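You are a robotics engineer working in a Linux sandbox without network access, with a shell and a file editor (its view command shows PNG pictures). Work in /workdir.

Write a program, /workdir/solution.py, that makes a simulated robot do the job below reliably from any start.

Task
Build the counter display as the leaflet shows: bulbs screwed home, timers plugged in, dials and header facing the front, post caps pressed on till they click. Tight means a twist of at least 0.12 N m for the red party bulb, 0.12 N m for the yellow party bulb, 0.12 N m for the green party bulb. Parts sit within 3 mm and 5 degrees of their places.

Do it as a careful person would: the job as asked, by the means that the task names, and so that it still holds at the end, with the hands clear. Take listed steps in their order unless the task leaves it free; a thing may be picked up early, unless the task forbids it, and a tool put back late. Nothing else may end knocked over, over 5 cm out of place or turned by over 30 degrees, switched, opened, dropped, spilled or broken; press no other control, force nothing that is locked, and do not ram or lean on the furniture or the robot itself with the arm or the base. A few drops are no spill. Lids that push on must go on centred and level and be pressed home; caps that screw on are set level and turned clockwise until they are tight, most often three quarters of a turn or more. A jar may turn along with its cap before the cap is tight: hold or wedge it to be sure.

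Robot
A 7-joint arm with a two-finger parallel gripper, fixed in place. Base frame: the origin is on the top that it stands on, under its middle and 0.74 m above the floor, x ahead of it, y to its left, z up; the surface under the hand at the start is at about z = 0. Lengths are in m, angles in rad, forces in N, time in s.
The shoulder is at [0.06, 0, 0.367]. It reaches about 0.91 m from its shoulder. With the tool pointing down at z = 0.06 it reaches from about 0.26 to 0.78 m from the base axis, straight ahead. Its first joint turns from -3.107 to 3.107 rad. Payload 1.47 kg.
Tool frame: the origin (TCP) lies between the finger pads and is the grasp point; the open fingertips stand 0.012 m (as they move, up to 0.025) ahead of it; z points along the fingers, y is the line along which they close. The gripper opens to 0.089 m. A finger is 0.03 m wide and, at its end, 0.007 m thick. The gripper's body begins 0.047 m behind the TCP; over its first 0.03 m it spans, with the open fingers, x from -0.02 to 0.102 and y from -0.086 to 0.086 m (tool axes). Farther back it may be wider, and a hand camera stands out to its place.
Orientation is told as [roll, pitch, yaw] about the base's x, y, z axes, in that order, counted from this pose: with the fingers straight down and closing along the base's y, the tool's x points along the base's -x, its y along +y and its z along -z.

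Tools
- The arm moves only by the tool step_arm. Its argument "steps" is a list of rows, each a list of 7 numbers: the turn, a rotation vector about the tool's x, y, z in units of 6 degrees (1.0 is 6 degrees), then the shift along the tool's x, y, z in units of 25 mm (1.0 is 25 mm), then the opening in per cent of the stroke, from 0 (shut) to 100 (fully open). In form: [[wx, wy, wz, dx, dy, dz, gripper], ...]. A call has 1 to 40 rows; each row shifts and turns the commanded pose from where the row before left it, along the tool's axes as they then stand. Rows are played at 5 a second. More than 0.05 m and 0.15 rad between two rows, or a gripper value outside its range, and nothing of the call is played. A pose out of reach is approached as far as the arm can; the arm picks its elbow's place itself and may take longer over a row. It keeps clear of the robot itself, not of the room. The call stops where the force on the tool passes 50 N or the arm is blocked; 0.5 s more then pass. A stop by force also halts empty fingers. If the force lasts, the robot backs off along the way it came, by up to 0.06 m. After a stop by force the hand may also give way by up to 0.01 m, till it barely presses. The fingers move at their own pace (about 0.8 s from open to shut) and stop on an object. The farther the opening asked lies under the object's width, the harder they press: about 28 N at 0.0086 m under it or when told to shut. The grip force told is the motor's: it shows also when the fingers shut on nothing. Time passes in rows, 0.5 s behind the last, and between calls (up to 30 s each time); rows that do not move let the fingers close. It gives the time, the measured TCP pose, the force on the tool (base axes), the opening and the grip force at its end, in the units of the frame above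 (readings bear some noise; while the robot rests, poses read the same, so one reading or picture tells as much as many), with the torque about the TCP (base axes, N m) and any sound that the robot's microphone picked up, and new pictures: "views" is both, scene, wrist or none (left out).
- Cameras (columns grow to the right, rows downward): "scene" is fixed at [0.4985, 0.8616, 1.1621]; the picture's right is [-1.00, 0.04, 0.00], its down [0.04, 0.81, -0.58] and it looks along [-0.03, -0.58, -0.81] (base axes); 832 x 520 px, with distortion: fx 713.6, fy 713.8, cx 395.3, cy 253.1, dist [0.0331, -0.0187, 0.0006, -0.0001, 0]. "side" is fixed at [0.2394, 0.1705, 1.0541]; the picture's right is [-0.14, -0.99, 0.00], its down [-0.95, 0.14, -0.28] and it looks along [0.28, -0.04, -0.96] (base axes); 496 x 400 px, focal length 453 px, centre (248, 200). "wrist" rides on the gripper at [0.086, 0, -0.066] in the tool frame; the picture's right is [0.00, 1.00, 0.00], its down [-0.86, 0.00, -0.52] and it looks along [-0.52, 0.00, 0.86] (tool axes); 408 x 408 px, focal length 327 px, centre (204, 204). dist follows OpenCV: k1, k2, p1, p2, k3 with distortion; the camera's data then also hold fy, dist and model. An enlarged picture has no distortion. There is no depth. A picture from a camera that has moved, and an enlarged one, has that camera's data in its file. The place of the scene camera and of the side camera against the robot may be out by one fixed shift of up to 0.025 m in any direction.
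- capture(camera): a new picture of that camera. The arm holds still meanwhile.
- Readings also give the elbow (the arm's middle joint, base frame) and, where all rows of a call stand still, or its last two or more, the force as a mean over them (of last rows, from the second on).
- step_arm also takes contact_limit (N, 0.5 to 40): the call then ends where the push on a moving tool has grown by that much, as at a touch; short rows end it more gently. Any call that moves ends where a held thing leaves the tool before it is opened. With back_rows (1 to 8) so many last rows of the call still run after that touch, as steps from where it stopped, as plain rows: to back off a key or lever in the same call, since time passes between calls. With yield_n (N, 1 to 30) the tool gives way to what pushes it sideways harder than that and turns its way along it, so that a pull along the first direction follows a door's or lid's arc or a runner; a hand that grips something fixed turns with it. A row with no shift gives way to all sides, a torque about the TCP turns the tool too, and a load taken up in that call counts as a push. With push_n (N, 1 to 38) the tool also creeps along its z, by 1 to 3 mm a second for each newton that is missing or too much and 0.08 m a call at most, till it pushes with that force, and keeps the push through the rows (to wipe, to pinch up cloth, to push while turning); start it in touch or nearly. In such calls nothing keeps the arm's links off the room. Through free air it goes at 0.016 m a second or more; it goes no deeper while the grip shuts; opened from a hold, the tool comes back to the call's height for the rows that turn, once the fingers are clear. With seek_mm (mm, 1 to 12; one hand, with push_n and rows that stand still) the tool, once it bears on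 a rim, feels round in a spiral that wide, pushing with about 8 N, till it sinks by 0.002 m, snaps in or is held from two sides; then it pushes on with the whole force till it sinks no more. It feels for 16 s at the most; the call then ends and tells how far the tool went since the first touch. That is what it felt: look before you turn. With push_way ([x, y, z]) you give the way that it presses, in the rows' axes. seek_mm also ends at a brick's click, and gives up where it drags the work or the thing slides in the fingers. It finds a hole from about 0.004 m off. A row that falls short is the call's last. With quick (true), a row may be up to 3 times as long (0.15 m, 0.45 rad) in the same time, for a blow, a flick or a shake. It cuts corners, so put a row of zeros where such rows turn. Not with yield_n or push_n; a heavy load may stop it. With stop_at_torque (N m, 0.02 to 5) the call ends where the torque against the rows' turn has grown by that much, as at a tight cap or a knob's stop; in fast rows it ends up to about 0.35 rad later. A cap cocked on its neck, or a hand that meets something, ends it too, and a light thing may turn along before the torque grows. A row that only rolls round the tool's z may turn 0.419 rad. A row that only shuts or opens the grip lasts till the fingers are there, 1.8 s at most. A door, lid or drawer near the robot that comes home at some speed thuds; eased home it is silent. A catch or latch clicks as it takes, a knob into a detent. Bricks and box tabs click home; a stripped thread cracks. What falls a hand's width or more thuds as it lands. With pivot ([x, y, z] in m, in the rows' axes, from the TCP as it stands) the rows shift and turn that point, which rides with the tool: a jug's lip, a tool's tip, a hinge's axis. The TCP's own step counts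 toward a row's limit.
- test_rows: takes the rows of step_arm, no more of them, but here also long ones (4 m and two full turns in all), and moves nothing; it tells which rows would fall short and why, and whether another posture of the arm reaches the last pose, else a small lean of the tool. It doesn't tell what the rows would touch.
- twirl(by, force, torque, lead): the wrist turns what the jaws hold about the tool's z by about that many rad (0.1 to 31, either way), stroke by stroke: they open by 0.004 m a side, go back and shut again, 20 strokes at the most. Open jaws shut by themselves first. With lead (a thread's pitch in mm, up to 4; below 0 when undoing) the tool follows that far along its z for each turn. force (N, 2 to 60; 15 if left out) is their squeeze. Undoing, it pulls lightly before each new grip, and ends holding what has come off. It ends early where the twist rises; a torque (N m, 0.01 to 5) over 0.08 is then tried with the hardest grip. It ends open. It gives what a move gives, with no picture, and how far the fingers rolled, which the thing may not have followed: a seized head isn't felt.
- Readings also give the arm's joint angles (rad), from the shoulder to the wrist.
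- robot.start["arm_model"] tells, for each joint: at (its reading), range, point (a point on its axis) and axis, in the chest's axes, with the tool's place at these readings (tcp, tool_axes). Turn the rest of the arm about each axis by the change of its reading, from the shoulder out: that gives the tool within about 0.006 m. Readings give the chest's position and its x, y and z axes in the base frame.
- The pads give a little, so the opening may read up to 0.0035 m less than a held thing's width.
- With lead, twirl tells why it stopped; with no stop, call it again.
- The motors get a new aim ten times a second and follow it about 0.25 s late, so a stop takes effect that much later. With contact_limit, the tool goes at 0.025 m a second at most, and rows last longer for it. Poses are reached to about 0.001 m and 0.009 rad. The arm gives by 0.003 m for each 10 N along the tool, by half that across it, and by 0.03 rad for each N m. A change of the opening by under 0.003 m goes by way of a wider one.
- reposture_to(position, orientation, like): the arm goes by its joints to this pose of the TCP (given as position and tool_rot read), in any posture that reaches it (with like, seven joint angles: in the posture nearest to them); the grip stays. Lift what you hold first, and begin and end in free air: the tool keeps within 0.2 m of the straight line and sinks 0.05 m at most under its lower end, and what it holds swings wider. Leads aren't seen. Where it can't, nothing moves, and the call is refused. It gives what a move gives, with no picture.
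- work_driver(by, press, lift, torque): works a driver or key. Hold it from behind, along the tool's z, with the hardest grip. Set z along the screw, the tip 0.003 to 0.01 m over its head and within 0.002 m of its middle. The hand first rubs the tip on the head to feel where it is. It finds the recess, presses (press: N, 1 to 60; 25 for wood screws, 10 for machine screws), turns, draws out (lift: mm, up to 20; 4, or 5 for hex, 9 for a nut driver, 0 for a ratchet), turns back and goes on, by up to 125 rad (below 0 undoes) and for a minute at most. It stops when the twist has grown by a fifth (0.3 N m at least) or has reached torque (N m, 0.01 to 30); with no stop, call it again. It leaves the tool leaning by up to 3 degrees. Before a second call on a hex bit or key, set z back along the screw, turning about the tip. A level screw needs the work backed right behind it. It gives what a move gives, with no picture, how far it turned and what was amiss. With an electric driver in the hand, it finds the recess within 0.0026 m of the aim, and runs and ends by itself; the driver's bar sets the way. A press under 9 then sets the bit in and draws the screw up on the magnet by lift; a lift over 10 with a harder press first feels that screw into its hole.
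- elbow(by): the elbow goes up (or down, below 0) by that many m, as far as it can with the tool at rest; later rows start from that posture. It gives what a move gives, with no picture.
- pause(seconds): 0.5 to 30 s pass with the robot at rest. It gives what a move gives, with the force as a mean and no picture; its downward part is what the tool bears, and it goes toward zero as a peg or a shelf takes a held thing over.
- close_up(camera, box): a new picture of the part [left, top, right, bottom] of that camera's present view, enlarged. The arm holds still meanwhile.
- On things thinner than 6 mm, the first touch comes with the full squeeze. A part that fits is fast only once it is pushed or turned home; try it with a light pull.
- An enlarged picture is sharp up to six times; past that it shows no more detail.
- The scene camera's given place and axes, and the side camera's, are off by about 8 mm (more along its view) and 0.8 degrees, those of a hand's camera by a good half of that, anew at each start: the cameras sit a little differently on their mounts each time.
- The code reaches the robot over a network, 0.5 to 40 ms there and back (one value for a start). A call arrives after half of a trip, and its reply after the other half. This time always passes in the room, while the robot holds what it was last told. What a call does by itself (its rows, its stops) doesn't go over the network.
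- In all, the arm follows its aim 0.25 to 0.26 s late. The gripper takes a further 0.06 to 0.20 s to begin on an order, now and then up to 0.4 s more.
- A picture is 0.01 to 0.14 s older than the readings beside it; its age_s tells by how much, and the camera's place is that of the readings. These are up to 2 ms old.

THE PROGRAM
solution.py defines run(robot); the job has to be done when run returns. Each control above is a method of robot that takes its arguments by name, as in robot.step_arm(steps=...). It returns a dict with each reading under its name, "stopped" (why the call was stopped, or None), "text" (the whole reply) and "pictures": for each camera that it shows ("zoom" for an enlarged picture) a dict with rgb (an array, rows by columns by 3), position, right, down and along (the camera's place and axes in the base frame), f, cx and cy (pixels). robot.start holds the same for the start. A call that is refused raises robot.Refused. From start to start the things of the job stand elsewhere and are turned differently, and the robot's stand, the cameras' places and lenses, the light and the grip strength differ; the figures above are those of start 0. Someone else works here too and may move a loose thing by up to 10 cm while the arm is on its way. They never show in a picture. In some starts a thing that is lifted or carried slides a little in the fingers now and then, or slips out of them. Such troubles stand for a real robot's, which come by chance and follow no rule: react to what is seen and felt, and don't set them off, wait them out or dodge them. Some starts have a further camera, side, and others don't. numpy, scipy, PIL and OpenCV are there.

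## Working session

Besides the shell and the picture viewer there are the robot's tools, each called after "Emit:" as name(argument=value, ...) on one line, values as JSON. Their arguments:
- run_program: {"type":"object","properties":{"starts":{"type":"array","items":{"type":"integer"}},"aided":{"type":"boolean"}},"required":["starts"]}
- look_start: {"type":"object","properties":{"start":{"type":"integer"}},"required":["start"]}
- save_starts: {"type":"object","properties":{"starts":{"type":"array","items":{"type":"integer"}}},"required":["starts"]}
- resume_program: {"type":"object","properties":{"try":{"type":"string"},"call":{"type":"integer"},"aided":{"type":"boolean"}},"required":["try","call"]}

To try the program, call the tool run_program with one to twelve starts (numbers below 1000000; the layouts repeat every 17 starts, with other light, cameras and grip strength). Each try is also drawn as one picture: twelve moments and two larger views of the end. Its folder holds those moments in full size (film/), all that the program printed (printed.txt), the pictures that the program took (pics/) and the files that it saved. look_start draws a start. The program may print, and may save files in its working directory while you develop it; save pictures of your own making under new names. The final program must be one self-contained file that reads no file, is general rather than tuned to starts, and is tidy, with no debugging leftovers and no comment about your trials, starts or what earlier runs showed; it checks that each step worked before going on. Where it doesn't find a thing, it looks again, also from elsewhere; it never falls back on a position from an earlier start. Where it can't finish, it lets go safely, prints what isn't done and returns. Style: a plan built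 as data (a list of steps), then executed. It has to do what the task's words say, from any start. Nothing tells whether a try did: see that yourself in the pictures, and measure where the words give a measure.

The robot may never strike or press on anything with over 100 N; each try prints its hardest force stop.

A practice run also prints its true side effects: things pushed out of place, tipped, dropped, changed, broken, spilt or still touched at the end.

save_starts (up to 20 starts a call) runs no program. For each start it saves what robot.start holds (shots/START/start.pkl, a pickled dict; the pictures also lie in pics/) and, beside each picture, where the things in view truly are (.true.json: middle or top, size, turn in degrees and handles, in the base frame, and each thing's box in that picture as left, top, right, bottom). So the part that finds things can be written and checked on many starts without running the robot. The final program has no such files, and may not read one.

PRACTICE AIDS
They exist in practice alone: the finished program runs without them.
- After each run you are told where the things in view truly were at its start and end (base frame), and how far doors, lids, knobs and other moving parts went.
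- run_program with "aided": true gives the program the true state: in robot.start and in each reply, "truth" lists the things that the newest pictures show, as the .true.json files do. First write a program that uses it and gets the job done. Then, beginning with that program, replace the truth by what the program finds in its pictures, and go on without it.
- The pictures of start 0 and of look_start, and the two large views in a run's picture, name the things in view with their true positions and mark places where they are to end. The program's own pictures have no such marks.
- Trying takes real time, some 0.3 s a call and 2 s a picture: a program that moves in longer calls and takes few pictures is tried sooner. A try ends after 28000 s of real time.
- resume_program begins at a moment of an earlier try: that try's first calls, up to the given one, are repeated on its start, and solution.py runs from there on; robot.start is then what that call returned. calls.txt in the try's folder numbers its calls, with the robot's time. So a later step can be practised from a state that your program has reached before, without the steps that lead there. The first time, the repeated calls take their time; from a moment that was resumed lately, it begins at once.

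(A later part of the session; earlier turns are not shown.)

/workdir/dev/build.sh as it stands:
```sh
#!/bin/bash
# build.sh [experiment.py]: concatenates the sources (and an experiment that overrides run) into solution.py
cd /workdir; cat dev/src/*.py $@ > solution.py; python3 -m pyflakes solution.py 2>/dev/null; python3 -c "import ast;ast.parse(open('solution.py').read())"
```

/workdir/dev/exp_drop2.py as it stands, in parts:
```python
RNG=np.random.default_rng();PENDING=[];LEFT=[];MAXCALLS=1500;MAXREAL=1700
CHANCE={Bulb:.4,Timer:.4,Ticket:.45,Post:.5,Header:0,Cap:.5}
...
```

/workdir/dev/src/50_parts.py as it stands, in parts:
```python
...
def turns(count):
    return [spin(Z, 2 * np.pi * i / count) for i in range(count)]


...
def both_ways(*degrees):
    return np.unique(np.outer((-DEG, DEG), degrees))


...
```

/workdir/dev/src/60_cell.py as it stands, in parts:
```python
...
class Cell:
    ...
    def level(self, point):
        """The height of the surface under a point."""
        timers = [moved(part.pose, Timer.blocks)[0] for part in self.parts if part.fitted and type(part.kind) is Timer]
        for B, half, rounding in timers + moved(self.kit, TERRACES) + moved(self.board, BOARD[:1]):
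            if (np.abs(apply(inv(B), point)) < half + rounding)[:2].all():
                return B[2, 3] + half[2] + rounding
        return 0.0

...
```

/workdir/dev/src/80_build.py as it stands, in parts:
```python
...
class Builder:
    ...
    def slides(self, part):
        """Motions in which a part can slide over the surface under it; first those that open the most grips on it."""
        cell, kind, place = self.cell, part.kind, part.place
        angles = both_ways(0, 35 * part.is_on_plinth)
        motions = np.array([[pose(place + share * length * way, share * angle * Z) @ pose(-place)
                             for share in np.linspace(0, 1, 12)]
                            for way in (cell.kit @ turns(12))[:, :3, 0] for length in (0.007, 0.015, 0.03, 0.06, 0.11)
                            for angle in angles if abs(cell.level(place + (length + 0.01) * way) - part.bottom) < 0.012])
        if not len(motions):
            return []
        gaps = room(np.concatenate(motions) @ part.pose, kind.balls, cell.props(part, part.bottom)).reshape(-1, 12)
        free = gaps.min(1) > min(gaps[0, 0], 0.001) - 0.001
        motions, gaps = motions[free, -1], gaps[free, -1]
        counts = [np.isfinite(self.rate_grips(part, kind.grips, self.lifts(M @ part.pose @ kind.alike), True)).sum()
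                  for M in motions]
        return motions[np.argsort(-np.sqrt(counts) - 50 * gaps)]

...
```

```bash
cd /workdir; cat dev/ed.py; python3 - <<'E'
import re
p='dev/src/80_build.py';s=open(p).read()
a="""                            for way in (cell.kit @ turns(12))[:, :3, 0] for length in (0.007, 0.015, 0.03, 0.06, 0.11)
                            for angle in angles if abs(cell.level(place + (length + 0.01) * way) - part.bottom) < 0.012])
"""
b="""                            for way in (cell.kit @ turns(12))[:, :3, 0] for length in (0.007, 0.015, 0.03, 0.06, 0.11)
                            if abs(cell.level(place + (length + 0.01) * way) - part.bottom) < 0.012
                            for angle in both_ways(0, 35 * part.is_on_plinth)])
"""
assert a in s
s=s.replace(a,b).replace("        angles = both_ways(0, 35 * part.is_on_plinth)\n","")
open(p,'w').write(s)
E
cat dev/src/50_parts.py; sed -i 's/^CHANCE=.*/CHANCE={Bulb:0,Timer:0,Ticket:.5,Post:.75,Header:0,Cap:.1}/; s/MAXCALLS=1500;MAXREAL=1700/MAXCALLS=1200;MAXREAL=1400/' dev/exp_drop2.py; bash dev/build.sh dev/aid.py dev/exp_drop2.py
```

```text
def sub(f,a,b,n=1):
    f={'0':'00_head','1':'10_kin','2':'20_arm','3':'30_vision','4':'40_kit','5':'50_parts','6':'60_cell','7':'70_eyes','8':'80_build','9':'90_main'}.get(f,f)
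    f='/workdir/dev/aid.py' if f=='aid' else '/workdir/dev/src/%s.py'%f
    s=open(f).read(); assert a in s,(f,a); open(f,'w').write(s.replace(a,b,n))
def cut(f,a,b,new):
    """replace from a up to (not including) b"""
    f={'0':'00_head','1':'10_kin','2':'20_arm','3':'30_vision','4':'40_kit','5':'50_parts','6':'60_cell','7':'70_eyes','8':'80_build','9':'90_main'}.get(f,f)
    f='/workdir/dev/aid.py' if f=='aid' else '/workdir/dev/src/%s.py'%f
    s=open(f).read(); i=s.index(a); j=s.index(b,i) if b else len(s); open(f,'w').write(s[:i]+new+s[j:])
# ---------------------------------------------------------------- the parts

@dataclass(frozen=True)
class Colour:
    """A hue with its tolerance, in degrees, and a mix of channels that sets it off from grey and from wood."""
    hue: float
    leeway: float
    mix: tuple

    def paint(self, rgb):
        hue, saturation, value = np.moveaxis(cv2.cvtColor(rgb, cv2.COLOR_RGB2HSV), -1, 0)
        miss = np.abs((hue - self.hue + 180) % 360 - 180)
        return ramp(miss, self.leeway, self.leeway / 2) * ramp(saturation, 0.3, 0.5) * ramp(value, 12, 25)


RED, ORANGE = Colour(357, 14, (1, -1.4, 0.4)), Colour(18, 11, (1, -1.4, 0.4))
YELLOW, GREEN = Colour(48, 12, (-0.3, 1, -0.7)), Colour(138, 40, (-1.3, 1.5, -0.2))
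BLUE = Colour(205, 16, (-1, 0, 1))


def fringe(sight):
    """How much smaller a patch of colour shows from afar."""
    return 0.0036 * max(norm(sight) - 0.15, 0)


@dataclass
class Grip:
    """The tool's pose in the part's frame, the width between the pads, and the opening to come with.

    tip: the angle by which the closing fingers tip the part over its x axis.
    rolls: how far the part may roll from one pad towards the other.
    corners: the lower corners, left or right, with which the part may go into its seat first; 0 is level.
    """
    tool: np.ndarray
    width: float
    opening: float
    cost: float
    tip: float = 0.0
    rolls: tuple = (0,)
    corners: tuple = (0,)

    @property
    def is_flat(self):
        return self.width < 0.01

    def on(self, T):
        return T @ spin(X, self.tip) @ self.tool


def turns(count):
    return [spin(Z, 2 * np.pi * i / count) for i in range(count)]


def nearest(T, choices, other):
    """A pose, with that one of some turns which leaves it least turned against another pose."""
    return min((T @ turn for turn in choices), key=lambda turned: apart(turned, other)[1])


def both_ways(*degrees):
    return np.unique(np.outer((-DEG, DEG), degrees))


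FACES = both_ways(90)


def pinches(at, sides, width, opening, leans, depths, cost=0.0, axes=np.eye(4), **details):
    """Grips with the camera to one of the `sides` and the fingertips one of the `depths` past a point."""
    return [Grip(pose(at) @ axes @ hand_pose((0, 0, 0), side, lean) @ pose((depth - tip_reach(width)) * Z),
                 width, opening, cost + 0.5 * rank, **details)
            for side in sides for lean in leans for rank, depth in enumerate(depths)]


def nips(at, sides, width, slopes, cost, face, **details):
    """Grips on the edges of a thin part, from either face, that a lower corner of the fingertips barely passes.

    `face` has its z square to the part; the slopes are those of the hand over that face, in degrees.
    """
    grips = []
    for flip, side, slope, (rank, depth) in itertools.product((0, np.pi), sides, slopes, enumerate((0.006, 0.0012))):
        lean = (90 - slope) * DEG
        corner = (0.015 * np.sign(-lean), 0, tip_reach(width))
        tool = pose(at) @ face @ spin(Y, flip) @ hand_pose(-depth * Z, side, lean) @ pose(np.negative(corner))
        grips.append(Grip(tool, width, width + 0.008, cost + rank, **details))
    return grips


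def lying_pinches(at, swivels, width, depths, **details):
    """Grips from above across the axis of a round part that lies on the level or with its foot propped up."""
    return sum((pinches(at, np.add.outer(FACES, swivels).ravel(), width, width + 0.011, both_ways(0, 18, 33), depths, 3,
                        spin(X, -tilt * DEG), **details) for tilt in (73, 95, 117)), [])


class Kind:
    """What the parts of one kind share.  Each has its origin in the middle of its foot.

    anchor: the middle of its bulk.
    blocks, balls: the part as an obstacle and as a load.
    alike: the turns that leave it the same; twins: those that leave it looking the same.
    lookalike: the turns that leave only its silhouette the same.
    doubts: the turns that are tried at each look, since one picture tells them apart.
    misfits: the turns, right or wrong, that are looked for in its seat.
    tumbles: the turns, in degrees, that bring it into its ways of lying, grouped by how far these are from upright.
    steady: the groups of tumbles in which it may be laid down; racks: where it may be stood up on the board.
    blur: how coarsely its place is searched for.
    play: how far it may rise, tilt about its own x and y, and turn, where it stands.
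    wobble: how far it may tilt and turn in its seat if it is not home.
    sway: how far it may swing between the pads.
    makeshifts: other turns in which it goes into its seat, with their costs.
    outlook: how far above its seat the hand stops to look.
    probe, touch: how far it goes into its seat at first, and with at most what force; bite: from where on it is in.
    depth, push: how far the hand takes it in, and with what force; sunk: how far it is in when it is home.
    sights: the sides, in its own frame, from which it is looked at in its seat, one choice of them after another.
    top, press: where and how hard the fingertips press it home.
    """
    alike = twins = lookalike = doubts = misfits = turns(1)
    steady, racks, makeshifts = (), [], []
    blur = 0.008
    wobble, sway = (0.04, 0.04, 0.03), 24 * DEG
    outlook, probe, bite = 0.025, 0.007, 0.004
    touch, push, press = 4, 5, 12
    sights = (np.arange(24) * 15 * DEG, FACES + 0.7, FACES - 0.7)
    clicks = False

    def __init__(self, colour=None):
        self.colour = colour
        self.rests = [(stage, self.resting(turn)) for stage, group in enumerate(self.tumbles) for turn in group]

    @property
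    def sunk(self):
        return self.depth

    @property
    def fall(self):
        """How far it goes into its seat by its own weight."""
        return 0.002 if self.clicks else self.depth

    def resting(self, turn):
        """Its pose, turned like this, on a level surface and with its anchor over the origin."""
        T = pose(turn=np.multiply(turn, DEG)) @ pose(-self.anchor)
        return raised(T, top_of(moved(DOWN @ T, self.blocks)))

    def bedded(self, T, level, leeway=1):
        """The way of resting on the level that T comes near to, or else T."""
        anchor = apply(T, self.anchor)
        rests = [rest @ turn for _, rest in self.rests for turn in self.alike]
        rest = min(rests, key=lambda rest: tilt_of(T @ inv(rest)))
        height, twist = level + apply(rest, self.anchor)[2], T @ inv(rest)
        if tilt_of(twist) < 0.14 * leeway and abs(anchor[2] - height) < 0.006 * leeway:
            return pose((*anchor[:2], level), azimuth(twist[:, 0]) * Z) @ rest
        return T

    def nearest(self, T, other):
        """Of the poses in which the part is the same as at T, the one that is least turned against the other pose."""
        return nearest(T, self.alike, other)

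    def faces_right(self, view, T):
        return True

    def righted(self, T):
        """The pose to which the closing fingers bring it."""
        return T

    def entering(self, corner, inset, height):
        """Its pose as it comes to its seat, in the frame of the seat's mouth."""
        return pose(height * Z)


class Card(Kind):
    """A flat part, which the hand camera sees edge on when it is held."""
    tumbles = [[(0, 0, 0)], [(90, 0, 0), (-90, 0, 0)]]

    def righted(self, T):
        """In its holder it may lean by 3 degrees either way, and it jams there if it is tipped any farther."""
        return pose(T[:3, 3], azimuth(T[:, 0]) * Z) if tilt_of(T) < 0.1 else T


class Bulb(Kind):
    anchor, RADIUS, SEAM, SLIGHT = 0.0563 * Z, 0.0222, 0.0426, both_ways(0, 4, 8, 12)
    blocks = [block(anchor, (0, 0, 0), RADIUS), block((0, 0, 0.02), (0, 0, 0.013), 0.007)]
    balls = np.array([(*anchor, RADIUS), (0, 0, 0.007, 0.007), (0, 0, 0.024, 0.01)])
    alike = turns(12)
    tumbles = [[(0, 0, 0)], [(73, 0, 0)]]
    play, wobble = (1e-4, 0.04, 0.04, 1e-6), (0.003, 0.003, 1e-6)
    depth, sunk = 0.0115, 0.0202
    steady = (1,)
    grips = (pinches(anchor, [0], 0.045, 0.060, np.arange(-45, 16, 15) * DEG, (0.020, 0.014, 0.009), rolls=SLIGHT)
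             + lying_pinches(anchor, both_ways(0, 16, 30), 0.045, (0.012, 0.007), rolls=SLIGHT)
             + lying_pinches(0.006 * Z, both_ways(0, 8), 0.014, (0.004, 0.001)))

    def outline(self, eye):
        globe = ball_outline(self.anchor, self.RADIUS - fringe(eye - self.anchor), eye, self.colour.mix, 48)
        seam = near_side(ring(self.SEAM * Z, 0.018, self.colour.mix, 30), eye)
        ends = near_side(np.vstack([ring(0.0224 * Z, 0.008, BRIGHT, 24),
                                    ring(0.0035 * Z, 0.0065, BRIGHT, 24, either=1)]), eye)
        seam[:, 6:9] = ends[:, 6:9] = -Z
        stem = np.vstack([cone_outline((0.004, 0.0069), (0.0195, 0.0069), eye, BRIGHT, 8, either=1),
                          cone_outline((0.023, 0.0083), (0.029, 0.0102), eye, BRIGHT, 4, either=1),
                          cone_outline((0.029, 0.0102), (self.SEAM, 0.018), eye, BRIGHT, 4, either=1), ends])
        aside = norm(np.cross(unit(stem[:, :3] - eye), self.anchor - eye), axis=1)
        return np.vstack([globe[globe[:, 2] > self.SEAM],
                          seam[(seam[:, :3] - self.anchor) @ unit(eye - self.anchor) > 0.006],
                          stem[(aside > self.RADIUS + 0.001) | (eye[2] < self.anchor[2])]])


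class Timer(Kind):
    anchor, top, DIAL, FACE = 0.035 * Z, 0.0555 * Z, np.array((0, -0.018, 0.0555)), 0.0512
    HALF = np.array((0.0259, 0.0439, 0.0163))
    blocks = [block(anchor, HALF - 0.005, 0.005), block(DIAL - 0.004 * Z, (0.018, 0.018, 0), 0.004),
              block(0.011 * Z, (0.0095, 0, 0.0085), 0.0025)]
    balls = np.array(grid((-0.009, 0.009), (-0.027, -0.009, 0.009, 0.027), (0.037,), 0.018)
                     + grid((-0.0095, 0.0095), (0,), (0.003, 0.011), 0.003))
    tumbles = [[(0, 0, 0), (23, 0, 0), (-23, 0, 0)], [(90, 0, 0), (-90, 0, 0)], [(0, 49, 0), (0, -49, 0)],
               [(0, 90, 0), (0, -90, 0), (180, 0, 0)]]
    lookalike = turns(1) + [pose(0.035 * Z, np.pi * axis) @ pose(-0.035 * Z) for axis in (X, Y, Z)]
    doubts = misfits = turns(2)
    play = (0.003, 0.2, 0.2, 0.2)
    blur = 0.018
    depth, touch, push, press = 0.019, 10, 20, 38
    clicks, steady = True, (0, 1, 3)
    grips = (sum((pinches((0, y, 0.035), both_ways(90), 0.052, 0.066, np.arange(-180, 180, 15) * DEG, (0.011, 0.005, 0),
                          20 * abs(y)) for y in (0, -0.012, 0.012, -0.024, 0.024)), [])
             + sum((pinches((0, y, 0.035), both_ways(90), 0.056, 0.072, both_ways(0, 15, 35), (0.016, 0.011),
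                            12 * abs(roll), spin(Y, roll), rolls=both_ways(0, 12, 24))
                    for roll in both_ways(12, 24, 42, 60, 120, 138, 162)
                    for y in ((0,) if abs(roll) < 0.5 else (-0.026, 0.026))), [])
             + pinches((0, 0.024, 0.035), (0, np.pi), 0.0326, 0.050, both_ways(0, 15, 30, 45, 60, 75, 90),
                       (0.004, -0.002), axes=spin(X, -np.pi / 2))
             + pinches((0, -0.018, 0.0372), (0, np.pi), 0.0368, 0.054, both_ways(0, 20, 40, 60, 80), (0.004, -0.002), 2,
                       spin(X, np.pi / 2)))

    def outline(self, eye):
        rim = ring(self.DIAL, 0.022, -BRIGHT, 40)
        details = [skyline(rim, eye) if eye[2] > self.DIAL[2] else near_side(rim, eye)]
        if eye[2] > self.DIAL[2]:
            details += [near_side(ring((*self.DIAL[:2], self.FACE), 0.022, -BRIGHT, 40), eye)]
            details += [ring((x, 0.023, self.FACE), 0.0025, -BRIGHT, 8) for x in (-0.0096, 0.0096)]
        details += [placed(pose(at), cone_outline((0.002, 0.0023), (0.018, 0.0023), eye - at, BRIGHT, 5, either=1))
                    for at in (-0.0095 * X, 0.0095 * X)]
        details = np.vstack(details)
        return np.vstack([box_outline(self.anchor, self.HALF, eye, BRIGHT, 0.007, 0.006, either=1),
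                          details[~screened(eye, details[:, :3], [block(self.anchor, self.HALF - 0.001)])]])


class Ticket(Card):
    """Pinched flat, it goes into its slot with one lower corner first.

    HALF: half its length; SLOPE: how it is tilted at first; HOOK: how far its corner then reaches into the slot.
    SLACK: how far past its place it goes before the slot's end is felt.
    """
    HALF, SLOPE, HOOK, SLACK = 0.025, 14 * DEG, 0.004, 0.0007
    anchor, top = 0.018 * Z, 0.036 * Z
    blocks = [block(anchor, (HALF, 0.0015, 0.018))]
    balls = np.array(grid(np.linspace(-0.022, 0.022, 7), (0,), (0.003, 0.018, 0.033), 0.003))
    twins, lookalike = turns(2), turns(1) + [pose(top, np.pi * Y)]
    steady, makeshifts = (0, 1), [(twins[1], 8)] + [(spin(X, lean), 3) for lean in both_ways(3)]
    racks = [pose(foot) @ turn for foot, turn in itertools.product(TICKET_RACKS, twins)]
    blur = 0.014
    play, wobble = (1e-4, 0.04, 1e-4, 0.04), (0.08, 0.08, 0.01)
    outlook, bite, depth = 0.09, 0.003, 0.0092
    sights = (FACES + 0.8, FACES - 0.8, FACES)
    grips = (pinches(0.027 * Z, (0, np.pi), 0.003, 0.014, both_ways(0, 12, 24, 32), (0.010, 0.006, 0.003),
                     corners=(-1, 1))
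             + pinches(0.027 * Z, both_ways(90), 0.050, 0.060, both_ways(0, 9, 14, 17, 25), (0.010, 0.006, 0.003), 2)
             + nips(0.021 * Z, both_ways(90), 0.050, (25, 30, 37, 45, 60, 75, 90), 4, spin(X, np.pi / 2))
             + sum((nips((x, 0, 0.018), (0, np.pi), 0.036, (70, 90, 110), 5 + 60 * abs(x), spin(X, np.pi / 2))
                    for x in (0, -0.015, 0.015, -0.029, 0.029)), [])
             + sum((nips(z * Z, both_ways(90), 0.050, (90,), 7, spin(X, np.pi / 2))
                    for z in (-0.004, 0.008, 0.04)), [])
             + sum((nips(0.018 * Z, FACES, 0.0616, (45, 60, 75, 90), 9, spin(X, np.pi / 2) @ spin(Z, diagonal),
                         corners=()) for diagonal in both_ways(35.8)), [])
             + pinches(0.009 * Z, both_ways(90), 0.050, 0.060, both_ways(15, 30, 45, 58), (0.008, 0), 4,
                       spin(X, np.pi), corners=()))

    def entering(self, corner, inset, height, slope=1.0):
        tip = corner * self.HALF * X
        return pose(tip + (-corner * inset, 0, height), corner * slope * self.SLOPE * Y) @ pose(-tip)

    def outline(self, eye):
        shape = box_outline(self.anchor, (0.0247, 0.0015, 0.0178), eye, self.colour.mix, 0.003)
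        facing = unit(eye - self.anchor)[1]
        if abs(facing) < 0.25:
            return shape
        field = frame((0, 0, 0), 0.02005, 0.0078, np.negative(self.colour.mix), 8, 0.2)
        return np.vstack([shape[(shape[:, 1] * facing > 0) | (abs(facing) < 0.8)],
                          placed(pose((0, 0.0015 * np.sign(facing), 0.0174), np.pi / 2 * X), field)])

    def faces_right(self, view, T):
        """Whether the lettering is above the price field.  Only a ticket that lies down can be the wrong way up."""
        bands = [apply(T, np.array(grid((-0.001, 0.001), (0,), (z - 0.001, z, z + 0.001), 0))[:, None, :3]
                       + np.linspace(-0.009, 0.009, 19)[:, None] * X) for z in (0.0305, 0.0045)]
        upper, lower = (np.abs(np.diff(view.colours(view.project(band))[..., 2])).mean() for band in bands)
        return tilt_of(T) < 0.3 or abs(unit(view.pose[:3, 3] - T[:3, 3]) @ T[:3, 1]) < 0.4 or upper > lower


class Post(Kind):
    LENGTH = 0.177
    anchor, top = LENGTH / 2 * Z, LENGTH * Z
    blocks = [block(anchor, (0.008, 0.008, LENGTH / 2))]
    balls = np.array(grid((0,), (0,), np.linspace(0.009, LENGTH - 0.009, 12), 0.01))
    lookalike, misfits = [*turns(4), *pose(top, np.pi * Y) @ turns(4)], turns(4)
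    tumbles = [[(0, 0, 0)], [(90, 0, 0), (-90, 0, 0), (0, 90, 0), (0, -90, 0)]]
    steady, makeshifts = (0, 1), [(turn, 8) for turn in lookalike[1:4]]
    blur = 0.025
    play, wobble = (1e-4, 0.006, 0.006, 0.03), (0.003, 0.003, 0.03)
    probe, bite, depth = 0.018, 0.01, 0.035
    sights = (both_ways(0, 25, 50), np.array([2.1]), np.array([-2.1]))
    grips = (pinches(top - 0.015 * Z, QUARTERS, 0.016, 0.036, both_ways(0, 12, 24), (0.022,))
             + pinches(top - 0.03 * Z, QUARTERS, 0.016, 0.036, both_ways(35, 45, 60), (0, -0.003, -0.006, -0.009), 1)
             + sum((pinches((0.0885 + z) * Z, QUARTERS, 0.016, opening, leans, depths, cost + 30 * abs(z))
                    for z in np.linspace(-0.08, 0.08, 7) for opening, leans, depths, cost in (
                        (0.028, both_ways(65, 90, 115), (0.005, 0.001), 1), (0.0205, FACES, (-0.002,), 6))), []))

    def outline(self, eye):
        top, held = self.top, norm(eye - self.top) < 0.11
        shape = [box_outline(self.anchor, (0.008, 0.008, self.LENGTH / 2), eye, BRIGHT, 0.006, either=1),
                 line(top - 0.008 * (X + Y), top - 0.008 * (X - Y), -X, BRIGHT, 6, either=1),
                 line(top - 0.004 * Y, top + 0.004 * Y, X, BRIGHT, 6, either=held)]
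        for side in (-Y, Y):
            shape += [line(top + 0.008 * (side - X), top + 0.008 * (side + X), side, BRIGHT, 6, either=1),
                      line(top + 0.0048 * side, top + 0.0048 * side + 0.008 * X, -side, BRIGHT, 4, 0.2, held)]
            if eye[0] > 0.02:
                lip = 0.008 * X + 0.002 * side
                shape.append(line(lip + 0.038 * Z, lip + 0.173 * Z, side, -BRIGHT, 14, 0.01))
        seam = frame(0.035 * Z, 0.008, 0.008, BRIGHT, 4, 0.2)
        seam = seam[seam[:, 6:9] @ unit(eye - 0.035 * Z) > 0.3]
        shape.append(edges(seam[:, :3], seam[:, 3:6], -Z, BRIGHT, 1))
        return np.vstack(shape)


class Header(Card):
    HALF, HEIGHT = 0.119, 0.130
    anchor, top = HEIGHT / 2 * Z, HEIGHT * Z
    blocks = [block(anchor, (HALF, 0.0015, HEIGHT / 2))]
    balls = np.array(grid(np.linspace(-0.114, 0.114, 13), (0,), np.linspace(0.005, 0.125, 6), 0.005))
    lookalike = misfits = turns(2)
    doubts = [spin(X, lean * DEG) @ turn for turn in turns(2) for lean in (0, -3, 3)]
    blur = 0.04
    play, wobble = (1e-4, 0.03, 1e-4, 0.02), (0.003, 0.08, 0.01)
    outlook, probe, bite, depth, push = 0.035, 0.015, 0.09, 0.142, 8
    sights = (FACES, FACES + 0.7, FACES - 0.7)
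    grips = sum((pinches((x, 0, 0.122), (0, np.pi), 0.003, 0.040, both_ways(0, 15, 30, 42), (0.0245,),
                         20 * abs(x) + cost, tip=tip)
                 for x in (0, -0.02, 0.02, -0.04, 0.04)
                 for degrees, cost in ((0, 0), (1.3, 0.4), (2.4, 1.1), (3, 4)) for tip in both_ways(degrees)), [])

    def outline(self, eye):
        printed = eye[1] < -0.02
        sides = box_outline(self.anchor, (self.HALF, 0.0015, self.HEIGHT / 2), eye,
                            self.colour.mix if printed else BRIGHT, 0.008, either=not printed)
        top = [line((-self.HALF, y, self.HEIGHT), (self.HALF, y, self.HEIGHT), np.sign(y) * Y, BRIGHT, 20, 0.02, 1)
               for y in (-0.0015, 0.0015)]
        return np.vstack([sides[sides[:, 2] < self.HEIGHT - 0.001], *top])

    def faces_right(self, view, T):
        """Whether the face in view is blue just where the printed one should be."""
        side = apply(inv(T), view.pose[:3, 3])[1]
        spots = apply(T, self.balls[self.balls[:, 2] > 0.04, :3])
        spots = spots[view.sees(spots)]
        if abs(side) < 0.04 or len(spots) < 10:
            return True
        return (view.look_up(self.colour.paint(view.rgb), spots).mean() > 0.25) == (side < 0)


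class Cap(Kind):
    anchor, top = 0.009 * Z, 0.018 * Z
    blocks = [block(anchor, (0.0115, 0.0115, 0.009))]
    balls = np.array(grid((-0.004, 0.004), (-0.004, 0.004), (0.009,), 0.009))
    alike = turns(4)
    lookalike = doubts = turns(1) + [pose(top, np.pi * Y)]
    tumbles = [[(0, 0, 0)], [(90, 0, 0)], [(180, 0, 0)]]
    play, wobble = (1e-4, 1e-4, 1e-4, 0.2), (0.008, 0.008, 0.03)
    sway = 1 * DEG
    depth, touch, push, press = 0.009, 6, 12, 20
    clicks, steady = True, (0, 1, 2)
    grips = sum((pinches(0.009 * Z, [0], 0.023, opening, np.arange(-165, 166, 15) * DEG, (0.005, 0.001, -0.003, -0.007),
                         cost, tip=tip * DEG)
                 for opening, tip, cost in ((0.040, 0, 0), (0.031, 0, 1), (0.034, -7, 4), (0.034, 7, 4))), [])

    def outline(self, eye):
        if norm(eye - self.anchor) < 0.138:
            skirt = box_outline(0.0045 * Z, (0.0113, 0.0113, 0.0043), eye, self.colour.mix, 0.0025)
            head = box_outline(0.0135 * Z, (0.0109, 0.0109, 0.0045), eye, BRIGHT, 0.0025, 0.0012, either=1)
            shape = np.vstack([skirt[skirt[:, 2] < 0.0085], head[(head[:, 2] > 0.011) | (eye[2] > 0.02)]])
        else:
            half = np.subtract((0.0113, 0.0113, 0.0092), fringe(eye - self.anchor))
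            shape = box_outline(self.anchor, half, eye, self.colour.mix, 0.0025, 0.0012)
        if unit(eye - self.anchor)[2] > -0.6 or norm(eye - self.anchor) > 0.26:
            return shape
        inside = np.vstack([frame(z * Z, 0.0083, 0.0083, BRIGHT, 6) for z in (0.003, 0.009)])
        inside[:, 12] = 1
        for z, opening in ((0, 0.0100), (0.003, 0.0084)):
            passing = inside[:, :2] + (eye[:2] - inside[:, :2]) * (inside[:, 2:3] - z) / (inside[:, 2:3] - eye[2])
            inside = inside[np.abs(passing).max(1) < opening]
        return np.vstack([shape, inside])


@dataclass(eq=False)
class Part:
    """A part, where it was last believed to be in the base frame, and whether it is known to be there."""
    kind: Kind
    pose: np.ndarray
    seen: bool = True
    fitted: bool = False

    @property
    def place(self):
        return apply(self.pose, self.kind.anchor)

    @property
    def bottom(self):
        return -top_of(moved(DOWN @ self.pose, self.kind.blocks))

    @property
    def is_on_plinth(self):
        return self.bottom > PLINTH_TOP - 0.004
```

Emit:
run_program(starts=[255,257,258,259,260,261,262,265,267,268,269,271], aided=true)

```text
start 255: the program ran to its end; ended at 1301 s after 802 calls; force stops 0; side effects: disp header is still touched; picture: runs/063_start255/film.png
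truly, at the start (base frame, m): grooved post middle [0.694, 0.289, 0.098], turned -135.0 degrees; grooved post middle [0.764, 0.218, 0.098], turned -135.0 degrees; header board middle [0.786, 0.296, 0.074], turned -45.0 degrees; red price ticket middle [0.697, 0.172, 0.027], turned -135.0 degrees; yellow price ticket middle [0.747, 0.123, 0.027], turned -135.0 degrees; green price ticket middle [0.648, 0.222, 0.027], turned -135.0 degrees; post cap middle [0.63, 0.331, 0.018], turned -135.0 degrees; post cap middle [0.581, 0.282, 0.018], turned -135.0 degrees; red party bulb middle [0.372, -0.224, 0.048], turned -34.0 degrees; yellow party bulb middle [0.255, -0.079, 0.048], turned -135.0 degrees; green party bulb middle [0.319, -0.142, 0.048], turned -135.0 degrees; dial timer middle [0.199, -0.185, 0.04], turned -135.0 degrees; dial timer middle [0.291, -0.277, 0.04], turned -135.0 degrees; display plinth middle [0.443, 0.081, 0.04], turned -135.0 degrees
truly, at the end (base frame, m): grooved post middle [0.573, 0.119, 0.124], turned -135.0 degrees; grooved post middle [0.404, -0.051, 0.124], turned 45.0 degrees; header board middle [0.487, 0.033, 0.285], turned -135.0 degrees; red price ticket middle [0.446, 0.178, 0.053], turned -135.0 degrees; yellow price ticket middle [0.394, 0.127, 0.053], turned -135.0 degrees; green price ticket middle [0.344, 0.076, 0.053], turned -135.0 degrees; post cap middle [0.63, 0.331, 0.018], turned -135.0 degrees; post cap middle [0.58, 0.282, 0.018], turned -135.0 degrees; red party bulb middle [0.496, 0.128, 0.083], turned 34.0 degrees; yellow party bulb middle [0.445, 0.077, 0.083], turned -104.0 degrees; green party bulb middle [0.394, 0.026, 0.083], turned -104.0 degrees; dial timer middle [0.322, -0.008, 0.066], turned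 -135.0 degrees; dial timer middle [0.531, 0.201, 0.066], turned -135.0 degrees; display plinth middle [0.442, 0.08, 0.04], turned -135.0 degrees; display kit board middle [0.492, 0.031, 0.019], turned -135.0 degrees; display leaflet middle [0.698, -0.152, 0.133], turned -135.0 degrees
                                                                                                                                                                                                                                                                                                                                                                                                                                                                                                                                                                                                                                                                                                                                                                                                                                                                                                                                                                                                                                                                                                                                                                                                                                                                                                                                                                                                                                                                                                                                                                                                                                                                                                                                                                                                                                                                                                                                                                                                                                                                                                                                                                                                 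                    plinth moved [ 1.3 -0.5] worst (424.2, 'right cap') ['slide in the header [  1.4  -0.9 150. ] yaw 0 tilt 0', 'press on the left cap [-120.4 -111.3 -194. ] yaw 0 tilt 0', 'press on the right cap [-360.4 -111.3 -194. ] yaw 0 tilt 0'] NOT DONE ['slide in the header', 'press on the left cap', 'press on the right cap'] ['Runaway()'] calls 802 real 1401 cpu 196 pics 193

start 257: the program ran to its end; ended at 782 s after 481 calls; force stops 0; side effects: none; picture: runs/063_start257/film.png
truly, at the start (base frame, m): grooved post middle [0.286, 0.445, 0.098], turned -90.0 degrees; grooved post middle [0.386, 0.445, 0.098], turned -90.0 degrees; header board middle [0.346, 0.515, 0.074], turned 0.0 degrees; red price ticket middle [0.371, 0.365, 0.027], turned -90.0 degrees; yellow price ticket middle [0.441, 0.365, 0.027], turned -90.0 degrees; green price ticket middle [0.301, 0.365, 0.027], turned -90.0 degrees; post cap middle [0.211, 0.43, 0.018], turned -90.0 degrees; post cap middle [0.206, 0.375, 0.018], turned 6.0 degrees; red party bulb middle [0.425, -0.144, 0.048], turned -33.0 degrees; yellow party bulb middle [0.236, -0.125, 0.048], turned -90.0 degrees; green party bulb middle [0.326, -0.125, 0.048], turned -90.0 degrees; dial timer middle [0.271, -0.24, 0.04], turned -90.0 degrees; dial timer middle [0.395, -0.255, 0.04], turned -45.0 degrees; display leaflet middle [0.596, 0.12, 0.133], turned -90.0 degrees; display plinth middle [0.256, 0.12, 0.04], turned -90.0 degrees; display kit board middle [0.326, 0.12, 0.019], turned -90.0 degrees
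truly, at the end (base frame, m): grooved post middle [0.322, 0.238, 0.124], turned -90.0 degrees; grooved post middle [0.322, -0.001, 0.124], turned 90.0 degrees; header board middle [0.322, 0.119, 0.135], turned -90.0 degrees; red price ticket middle [0.191, 0.19, 0.053], turned -90.0 degrees; yellow price ticket middle [0.191, 0.118, 0.053], turned -90.0 degrees; green price ticket middle [0.19, 0.046, 0.053], turned -90.0 degrees; post cap middle [0.322, 0.238, 0.212], turned -180.0 degrees; post cap middle [0.322, -0.001, 0.212], turned 0.0 degrees; red party bulb middle [0.262, 0.191, 0.083], turned 32.0 degrees; yellow party bulb middle [0.262, 0.119, 0.083], turned -25.0 degrees; green party bulb middle [0.261, 0.047, 0.083], turned -53.0 degrees; dial timer middle [0.235, 0.268, 0.066], turned -90.0 degrees; dial timer middle [0.234, -0.03, 0.066], turned -90.0 degrees; display plinth middle [0.257, 0.119, 0.04], turned -90.0 degrees; display kit board middle [0.326, 0.12, 0.019], turned -90.0 degrees
                                                                                                                                                                                                                                                                                                                                                                                                                                                                                                                                                                                                                                                                                                                                                                                                                                                                                                                                                                                                                                                                                                                                                                                                                                                                                                                                                                                                                             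                                                                                                                                                                                                                                                                                                                                                                                                                                                                                                                                                                                                                                                                                                                                                                                                                                                                                                                                                                                                                                                                   plinth moved [1.5 0.8] worst (1.5, 'left post') [] NOT DONE [] [] calls 481 real 934 cpu 63 pics 80

start 258: the program ran to its end; ended at 1037 s after 573 calls; force stops 0; side effects: disp timer0 is still touched; picture: runs/063_start258/film.png
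truly, at the start (base frame, m): grooved post middle [0.286, 0.645, 0.098], turned -90.0 degrees; grooved post middle [0.386, 0.645, 0.098], turned -90.0 degrees; header board middle [0.346, 0.715, 0.074], turned 0.0 degrees; red price ticket middle [0.371, 0.565, 0.027], turned -90.0 degrees; yellow price ticket middle [0.441, 0.565, 0.027], turned -90.0 degrees; green price ticket middle [0.301, 0.565, 0.027], turned -90.0 degrees; post cap middle [0.211, 0.63, 0.018], turned -90.0 degrees; post cap middle [0.211, 0.56, 0.018], turned -90.0 degrees; red party bulb middle [0.436, 0.068, 0.048], turned 159.0 degrees; yellow party bulb middle [0.236, 0.08, 0.048], turned -89.0 degrees; green party bulb middle [0.326, 0.075, 0.048], turned -90.0 degrees; dial timer middle [0.254, 0.032, 0.035], turned 126.0 degrees; dial timer middle [0.398, -0.031, 0.04], turned 12.0 degrees; display plinth middle [0.256, 0.32, 0.04], turned -90.0 degrees; display kit board middle [0.326, 0.32, 0.019], turned -90.0 degrees
truly, at the end (base frame, m): grooved post middle [0.286, 0.645, 0.098], turned -90.0 degrees; grooved post middle [0.386, 0.645, 0.098], turned -90.0 degrees; header board middle [0.346, 0.715, 0.074], turned 0.0 degrees; red price ticket middle [0.371, 0.565, 0.027], turned -90.0 degrees; yellow price ticket middle [0.441, 0.565, 0.027], turned -90.0 degrees; green price ticket middle [0.301, 0.565, 0.027], turned -90.0 degrees; post cap middle [0.211, 0.63, 0.018], turned -90.0 degrees; post cap middle [0.211, 0.56, 0.018], turned -90.0 degrees; red party bulb middle [0.261, 0.391, 0.083], turned -157.0 degrees; yellow party bulb middle [0.261, 0.319, 0.083], turned -86.0 degrees; green party bulb middle [0.261, 0.247, 0.083], turned -58.0 degrees; dial timer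 middle [0.158, 0.167, 0.053], turned -90.0 degrees; dial timer middle [0.234, 0.468, 0.066], turned -90.0 degrees; display plinth middle [0.256, 0.319, 0.04], turned -90.0 degrees; display kit board middle [0.326, 0.32, 0.019], turned -90.0 degrees; blue tape gun middle [0.332, -0.216, 0.029], turned 2.0 degrees
                                                                                                                                                                                                                                                                                                                                                                                                                                                                                                                                                                                                                                                                                                                                                                                                                                                                                                                                                                                                                                                                                                                                                                                                                                                                                                                                                                                                                                                                                                                                                                                                                                                                        plinth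 moved [1.8 0.5] worst (448.2, 'right post') ['plug in the right timer [  4. -76. -13.] yaw 0 tilt 90', 'slot in the red ticket [-174.  181.  -26.] yaw 0 tilt 0', 'slot in the yellow ticket [-246.  251.  -26.] yaw 0 tilt 0', 'slot in the green ticket [-318.  111.  -26.] yaw 0 tilt 0', 'stand up the left post [-206.   -36.   -25.5] yaw 0 tilt 0', 'stand up the right post [-446.   -36.   -25.5] yaw -180 tilt 0', 'slide in the header [-396.   24.  -61.] yaw 90 tilt 0', 'press on the left cap [-121. -111. -194.] yaw 0 tilt 0', 'press on the right cap [-361. -111. -194.] yaw 0 tilt 0'] NOT DONE ['plug in the right timer', 'slot in the red ticket', 'slot in the yellow ticket', 'slot in the green ticket', 'stand up the left post', 'stand up the right post', 'slide in the header', 'press on the left cap', 'press on the right cap'] ['Runaway()'] calls 573 real 1401 cpu 189 pics 144

start 259: the program ran to its end; ended at 1202 s after 774 calls; force stops 0; side effects: none; picture: runs/063_start259/film.png
truly, at the start (base frame, m): grooved post middle [0.286, 0.445, 0.098], turned -90.0 degrees; grooved post middle [0.386, 0.445, 0.098], turned -90.0 degrees; header board middle [0.346, 0.515, 0.074], turned 0.0 degrees; red price ticket middle [0.371, 0.365, 0.027], turned -90.0 degrees; yellow price ticket middle [0.441, 0.365, 0.027], turned -90.0 degrees; green price ticket middle [0.301, 0.365, 0.027], turned -90.0 degrees; post cap middle [0.218, 0.443, 0.018], turned 75.0 degrees; post cap middle [0.22, 0.342, 0.018], turned -111.0 degrees; red party bulb middle [0.416, -0.125, 0.048], turned -90.0 degrees; yellow party bulb middle [0.236, -0.125, 0.048], turned -90.0 degrees; green party bulb middle [0.326, -0.125, 0.048], turned -90.0 degrees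; dial timer middle [0.271, -0.24, 0.04], turned -90.0 degrees; dial timer middle [0.39, -0.213, 0.036], turned 171.0 degrees; display plinth middle [0.256, 0.12, 0.04], turned -90.0 degrees; display kit board middle [0.326, 0.12, 0.019], turned -90.0 degrees; display leaflet middle [0.597, 0.118, 0.133], turned -90.0 degrees
truly, at the end (base frame, m): grooved post middle [0.321, 0.24, 0.124], turned -90.0 degrees; grooved post middle [0.32, 0.0, 0.124], turned 90.0 degrees; header board middle [0.32, 0.121, 0.135], turned -90.0 degrees; red price ticket middle [0.188, 0.192, 0.053], turned 90.0 degrees; yellow price ticket middle [0.188, 0.12, 0.053], turned -90.0 degrees; green price ticket middle [0.189, 0.049, 0.053], turned -90.0 degrees; post cap middle [0.321, 0.24, 0.212], turned 1.0 degrees; post cap middle [0.32, 0.0, 0.212], turned 180.0 degrees; red party bulb middle [0.259, 0.192, 0.083], turned 164.0 degrees; yellow party bulb middle [0.259, 0.12, 0.083], turned -42.0 degrees; green party bulb middle [0.259, 0.048, 0.083], turned -53.0 degrees; dial timer middle [0.232, 0.269, 0.066], turned -90.0 degrees; dial timer middle [0.232, -0.027, 0.066], turned -90.0 degrees; display plinth middle [0.254, 0.12, 0.04], turned -90.0 degrees; display kit board middle [0.326, 0.12, 0.019], turned -90.0 degrees; display leaflet middle [0.597, 0.118, 0.133], turned -90.0 degrees
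                                                                                                                                                                                                                                                                                                                                                                                                                                                                                                                                                                                                                                                                                                                                                                                                                                                                                                                                                                                                                                                                                                                                                                                                                                                                                                                                                                                                                                                                                                                                                                                                                                                                                                                                                                                                                                                                                                                                                                                                                                                                                                                                                                                                                                                                                                                                                                                                                                  plinth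 moved [-0.7 -1.4] worst (1.4, 'green ticket') ['slot in the red ticket [-0.  0. -0.] yaw -180 tilt 0'] NOT DONE [] [] calls 774 real 1334 cpu 123 pics 128

start 260: the program ran to its end; ended at 869 s after 560 calls; force stops 0; side effects: none; picture: runs/063_start260/film.png
truly, at the start (base frame, m): grooved post middle [0.694, 0.289, 0.098], turned -135.0 degrees; grooved post middle [0.764, 0.218, 0.098], turned -135.0 degrees; header board middle [0.786, 0.296, 0.074], turned -45.0 degrees; red price ticket middle [0.697, 0.172, 0.027], turned -135.0 degrees; yellow price ticket middle [0.747, 0.123, 0.027], turned -135.0 degrees; green price ticket middle [0.648, 0.222, 0.027], turned -135.0 degrees; post cap middle [0.63, 0.332, 0.018], turned -135.0 degrees; post cap middle [0.581, 0.282, 0.018], turned -135.0 degrees; red party bulb middle [0.372, -0.225, 0.048], turned -149.0 degrees; yellow party bulb middle [0.255, -0.079, 0.048], turned -135.0 degrees; green party bulb middle [0.319, -0.142, 0.048], turned -135.0 degrees; dial timer middle [0.199, -0.185, 0.04], turned -135.0 degrees; dial timer middle [0.291, -0.277, 0.04], turned -135.0 degrees; display plinth middle [0.443, 0.081, 0.04], turned -135.0 degrees; display kit board middle [0.492, 0.031, 0.019], turned -135.0 degrees; display leaflet middle [0.683, -0.16, 0.133], turned -135.0 degrees
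truly, at the end (base frame, m): grooved post middle [0.573, 0.119, 0.124], turned -135.0 degrees; grooved post middle [0.403, -0.051, 0.124], turned 45.0 degrees; header board middle [0.487, 0.033, 0.135], turned -135.0 degrees; red price ticket middle [0.445, 0.178, 0.053], turned -135.0 degrees; yellow price ticket middle [0.395, 0.127, 0.053], turned -135.0 degrees; green price ticket middle [0.344, 0.075, 0.053], turned -135.0 degrees; post cap middle [0.403, -0.051, 0.212], turned 135.0 degrees; post cap middle [0.573, 0.119, 0.212], turned -135.0 degrees; red party bulb middle [0.496, 0.128, 0.083], turned -86.0 degrees; yellow party bulb middle [0.445, 0.077, 0.083], turned -102.0 degrees; green party bulb middle [0.394, 0.026, 0.083], turned -103.0 degrees; dial timer middle [0.322, -0.008, 0.066], turned -135.0 degrees; dial timer middle [0.531, 0.201, 0.067], turned -135.0 degrees; display plinth middle [0.441, 0.08, 0.04], turned -135.0 degrees; display kit board middle [0.492, 0.031, 0.019], turned -135.0 degrees
                                                                                                                                                                                                                                                                                                                                                                                                                                                                                                                                                                                                                                                                                                                                                                                                                                                                                                                                                                                                                                                                                                                                                                                                                                                                                                                                                                                                            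                                                                                                                                                                                                                                                                                                                                                                                                                                                                                                                                                                                                                                                                                                                                                                                                                                                                                                                                                                                                                                                                               plinth moved [ 0.9 -0.7] worst (1.6, 'right timer') [] NOT DONE [] [] calls 560 real 1020 cpu 91 pics 97

start 261: the program ran to its end; ended at 817 s after 508 calls; force stops 0; side effects: none; picture: runs/063_start261/film.png
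truly, at the start (base frame, m): grooved post middle [0.658, 0.254, 0.098], turned -135.0 degrees; grooved post middle [0.729, 0.183, 0.098], turned -135.0 degrees; header board middle [0.75, 0.261, 0.074], turned -45.0 degrees; red price ticket middle [0.662, 0.137, 0.027], turned -135.0 degrees; yellow price ticket middle [0.711, 0.088, 0.027], turned -135.0 degrees; green price ticket middle [0.612, 0.187, 0.027], turned -135.0 degrees; post cap middle [0.595, 0.296, 0.018], turned -135.0 degrees; post cap middle [0.545, 0.233, 0.018], turned -40.0 degrees; red party bulb middle [0.347, -0.241, 0.048], turned -135.0 degrees; yellow party bulb middle [0.22, -0.114, 0.048], turned -135.0 degrees; green party bulb middle [0.284, -0.178, 0.048], turned -135.0 degrees; dial timer middle [0.163, -0.22, 0.04], turned -135.0 degrees; dial timer middle [0.264, -0.314, 0.04], turned 11.0 degrees; display leaflet middle [0.647, -0.195, 0.133], turned -135.0 degrees; blue tape gun middle [0.082, -0.387, 0.029], turned -43.0 degrees
truly, at the end (base frame, m): grooved post middle [0.538, 0.084, 0.124], turned -135.0 degrees; grooved post middle [0.368, -0.086, 0.124], turned 45.0 degrees; header board middle [0.453, -0.002, 0.135], turned -135.0 degrees; red price ticket middle [0.409, 0.144, 0.053], turned -135.0 degrees; yellow price ticket middle [0.359, 0.092, 0.053], turned 45.0 degrees; green price ticket middle [0.308, 0.041, 0.053], turned -135.0 degrees; post cap middle [0.538, 0.084, 0.212], turned -135.0 degrees; post cap middle [0.368, -0.086, 0.212], turned -45.0 degrees; red party bulb middle [0.461, 0.093, 0.083], turned -72.0 degrees; yellow party bulb middle [0.41, 0.042, 0.083], turned -104.0 degrees; green party bulb middle [0.359, -0.009, 0.083], turned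 -103.0 degrees; dial timer middle [0.286, -0.044, 0.066], turned -135.0 degrees; dial timer middle [0.495, 0.166, 0.066], turned -135.0 degrees; display plinth middle [0.406, 0.045, 0.04], turned -135.0 degrees; display kit board middle [0.457, -0.004, 0.019], turned -135.0 degrees
                                                                                                                                                                                                                                                                                                                                                                                                                                                                                                                                                                                                                                                                                                                                                                                                                                                                                                                                                                                                                                                                                                                                                                                                                                                                                                                                                                                                                                                                                                                                                                                                                                                                                                                                                                                                                                                                                                                                                                                                                                                                                                                                                                                                    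                                                                                                                                             plinth moved [ 0.7 -0.9] worst (1.9, 'red ticket') ['slot in the red ticket [-0.1 -1.9 -0. ] yaw 0 tilt 7', 'slot in the yellow ticket [ 0.  -0.5 -0. ] yaw -180 tilt 0'] NOT DONE ['slot in the red ticket'] [] calls 508 real 946 cpu 70 pics 83

start 262: the program ran to its end; ended at 1063 s after 714 calls; force stops 0; side effects: none; picture: runs/063_start262/film.png
truly, at the start (base frame, m): grooved post middle [0.286, 0.145, 0.098], turned -90.0 degrees; grooved post middle [0.386, 0.145, 0.098], turned -90.0 degrees; header board middle [0.346, 0.215, 0.074], turned 0.0 degrees; red price ticket middle [0.371, 0.065, 0.027], turned -90.0 degrees; yellow price ticket middle [0.441, 0.065, 0.027], turned -90.0 degrees; green price ticket middle [0.301, 0.065, 0.027], turned -90.0 degrees; post cap middle [0.211, 0.13, 0.018], turned -90.0 degrees; post cap middle [0.211, 0.06, 0.018], turned -90.0 degrees; red party bulb middle [0.416, -0.425, 0.048], turned -90.0 degrees; yellow party bulb middle [0.254, -0.442, 0.048], turned -141.0 degrees; green party bulb middle [0.326, -0.425, 0.048], turned -90.0 degrees; dial timer middle [0.271, -0.54, 0.04], turned -90.0 degrees; dial timer middle [0.401, -0.54, 0.04], turned -90.0 degrees; display leaflet middle [0.596, -0.18, 0.133], turned -90.0 degrees; display kit board middle [0.326, -0.18, 0.019], turned -90.0 degrees; display plinth middle [0.256, -0.18, 0.04], turned -90.0 degrees
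truly, at the end (base frame, m): grooved post middle [0.321, -0.3, 0.124], turned 90.0 degrees; grooved post middle [0.322, -0.06, 0.124], turned -90.0 degrees; header board middle [0.322, -0.179, 0.135], turned -90.0 degrees; red price ticket middle [0.19, -0.108, 0.053], turned -90.0 degrees; yellow price ticket middle [0.189, -0.18, 0.053], turned -90.0 degrees; green price ticket middle [0.19, -0.252, 0.053], turned -90.0 degrees; post cap middle [0.322, -0.06, 0.212], turned 180.0 degrees; post cap middle [0.321, -0.3, 0.212], turned 180.0 degrees; red party bulb middle [0.261, -0.108, 0.083], turned -57.0 degrees; yellow party bulb middle [0.261, -0.18, 0.083], turned -124.0 degrees; green party bulb middle [0.261, -0.252, 0.083], turned -99.0 degrees; dial timer middle [0.234, -0.328, 0.066], turned -90.0 degrees; dial timer middle [0.234, -0.033, 0.066], turned -90.0 degrees; display plinth middle [0.256, -0.18, 0.04], turned -90.0 degrees; display kit board middle [0.326, -0.18, 0.019], turned -90.0 degrees
                                                                                                                                                                                                                                                                                                                                                                                                                                                                                                                                                                                                                                                                                                                                                                                                                                                                                                                                                                                                                                                                                                                                                                                                                                                                                                                                                                                                                      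                                                                                                                                                                                                                                                                                                                                                                                                                                                                                                                                                                                                                                                                                                                                                                                                                                                                                                                                                                                                                                                                    plinth moved [ 1.  -0.8] worst (1.1, 'right post') [] NOT DONE [] [] calls 714 real 1136 cpu 108 pics 117

start 265: the program ran to its end; ended at 987 s after 620 calls; force stops 0; side effects: none; picture: runs/063_start265/film.png
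truly, at the start (base frame, m): grooved post middle [0.658, 0.254, 0.098], turned -135.0 degrees; grooved post middle [0.729, 0.183, 0.098], turned -135.0 degrees; header board middle [0.75, 0.261, 0.074], turned -45.0 degrees; red price ticket middle [0.662, 0.137, 0.027], turned -135.0 degrees; yellow price ticket middle [0.711, 0.088, 0.027], turned -135.0 degrees; green price ticket middle [0.612, 0.187, 0.027], turned -135.0 degrees; post cap middle [0.595, 0.296, 0.018], turned -135.0 degrees; post cap middle [0.545, 0.247, 0.018], turned -135.0 degrees; red party bulb middle [0.365, -0.244, 0.048], turned 103.0 degrees; yellow party bulb middle [0.22, -0.114, 0.048], turned -135.0 degrees; green party bulb middle [0.284, -0.178, 0.048], turned -135.0 degrees; dial timer middle [0.163, -0.22, 0.04], turned -135.0 degrees; dial timer middle [0.267, -0.315, 0.04], turned -167.0 degrees; display plinth middle [0.407, 0.045, 0.04], turned -135.0 degrees; display kit board middle [0.457, -0.004, 0.019], turned -135.0 degrees
truly, at the end (base frame, m): grooved post middle [0.538, 0.083, 0.124], turned -135.0 degrees; grooved post middle [0.369, -0.087, 0.124], turned 45.0 degrees; header board middle [0.454, -0.001, 0.135], turned -135.0 degrees; red price ticket middle [0.411, 0.142, 0.053], turned -135.0 degrees; yellow price ticket middle [0.36, 0.091, 0.053], turned -135.0 degrees; green price ticket middle [0.309, 0.041, 0.053], turned -135.0 degrees; post cap middle [0.369, -0.087, 0.212], turned 135.0 degrees; post cap middle [0.538, 0.083, 0.212], turned -135.0 degrees; red party bulb middle [0.462, 0.092, 0.083], turned 163.0 degrees; yellow party bulb middle [0.411, 0.041, 0.083], turned -103.0 degrees; green party bulb middle [0.36, -0.01, 0.083],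 turned -100.0 degrees; dial timer middle [0.287, -0.044, 0.066], turned -135.0 degrees; dial timer middle [0.497, 0.165, 0.066], turned -135.0 degrees; display plinth middle [0.407, 0.045, 0.04], turned -135.0 degrees; display kit board middle [0.457, -0.004, 0.019], turned -135.0 degrees
                                                                                                                                                                                                                                                                                                                                                                                                                                                                                                                                                                                                                                                                                                                                                                                                                                                                                                                                                                                                                                                                                                                                                                                                                                                                                                                                                                                                                                                                                                                                                                                                                                                                                                                                                                                                                                                                                                                                                                                                                                                                                                                                                                                             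                                                                                                                                                                                                                                                                                               plinth moved [0.7 1.1] worst (0.9, 'left timer') [] NOT DONE [] [] calls 620 real 1076 cpu 104 pics 111

start 267: the program ran to its end; ended at 1055 s after 625 calls; force stops 0; side effects: none; picture: runs/063_start267/film.png
truly, at the start (base frame, m): grooved post middle [0.286, 0.645, 0.098], turned -90.0 degrees; grooved post middle [0.386, 0.645, 0.098], turned -90.0 degrees; header board middle [0.346, 0.715, 0.074], turned 0.0 degrees; red price ticket middle [0.371, 0.565, 0.027], turned -90.0 degrees; yellow price ticket middle [0.441, 0.565, 0.027], turned -90.0 degrees; green price ticket middle [0.301, 0.565, 0.027], turned -90.0 degrees; post cap middle [0.211, 0.63, 0.018], turned -90.0 degrees; post cap middle [0.211, 0.56, 0.018], turned -90.0 degrees; red party bulb middle [0.416, 0.075, 0.048], turned -90.0 degrees; yellow party bulb middle [0.236, 0.075, 0.048], turned -90.0 degrees; green party bulb middle [0.326, 0.075, 0.048], turned -90.0 degrees; dial timer middle [0.281, 0.001, 0.035], turned 117.0 degrees; dial timer middle [0.41, -0.028, 0.04], turned 103.0 degrees; display plinth middle [0.256, 0.32, 0.04], turned -90.0 degrees; display kit board middle [0.326, 0.32, 0.019], turned -90.0 degrees; display leaflet middle [0.596, 0.32, 0.133], turned -90.0 degrees
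truly, at the end (base frame, m): grooved post middle [0.321, 0.44, 0.124], turned -90.0 degrees; grooved post middle [0.321, 0.2, 0.124], turned 90.0 degrees; header board middle [0.321, 0.321, 0.135], turned -90.0 degrees; red price ticket middle [0.189, 0.392, 0.053], turned -90.0 degrees; yellow price ticket middle [0.189, 0.319, 0.053], turned -90.0 degrees; green price ticket middle [0.279, 0.471, 0.053], turned -90.0 degrees; post cap middle [0.321, 0.2, 0.212], turned -90.0 degrees; post cap middle [0.321, 0.44, 0.212], turned 180.0 degrees; red party bulb middle [0.26, 0.392, 0.083], turned -29.0 degrees; yellow party bulb middle [0.26, 0.32, 0.083], turned -56.0 degrees; green party bulb middle [0.26, 0.248, 0.083], turned -58.0 degrees; dial timer middle [0.234, 0.173, 0.066], turned -90.0 degrees; dial timer middle [0.233, 0.469, 0.066], turned -90.0 degrees; display plinth middle [0.255, 0.32, 0.04], turned -90.0 degrees; display kit board middle [0.326, 0.32, 0.019], turned -90.0 degrees
                                                                                                                                                                                                                                                                                                                                                                                                                                                                                                                                                                                                                                                                                                                                                                                                                                                                                                                                                                                                                                                                                                                                                                                                                                                                                                                                                                                                                                      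                                                                                                                                                                                                                                                                                                                                                                                                                                                                                                                                                                                                                                                                                                                                                                                                                                                                                          plinth moved [ 0.6 -0.5] worst (240.5, 'green ticket') ['slot in the green ticket [-223.   90.   -0.] yaw 0 tilt 0'] NOT DONE ['slot in the green ticket'] ['AttributeError("\'NoneType\' object has no attribute \'kind\'")'] calls 625 real 1129 cpu 135 pics 115

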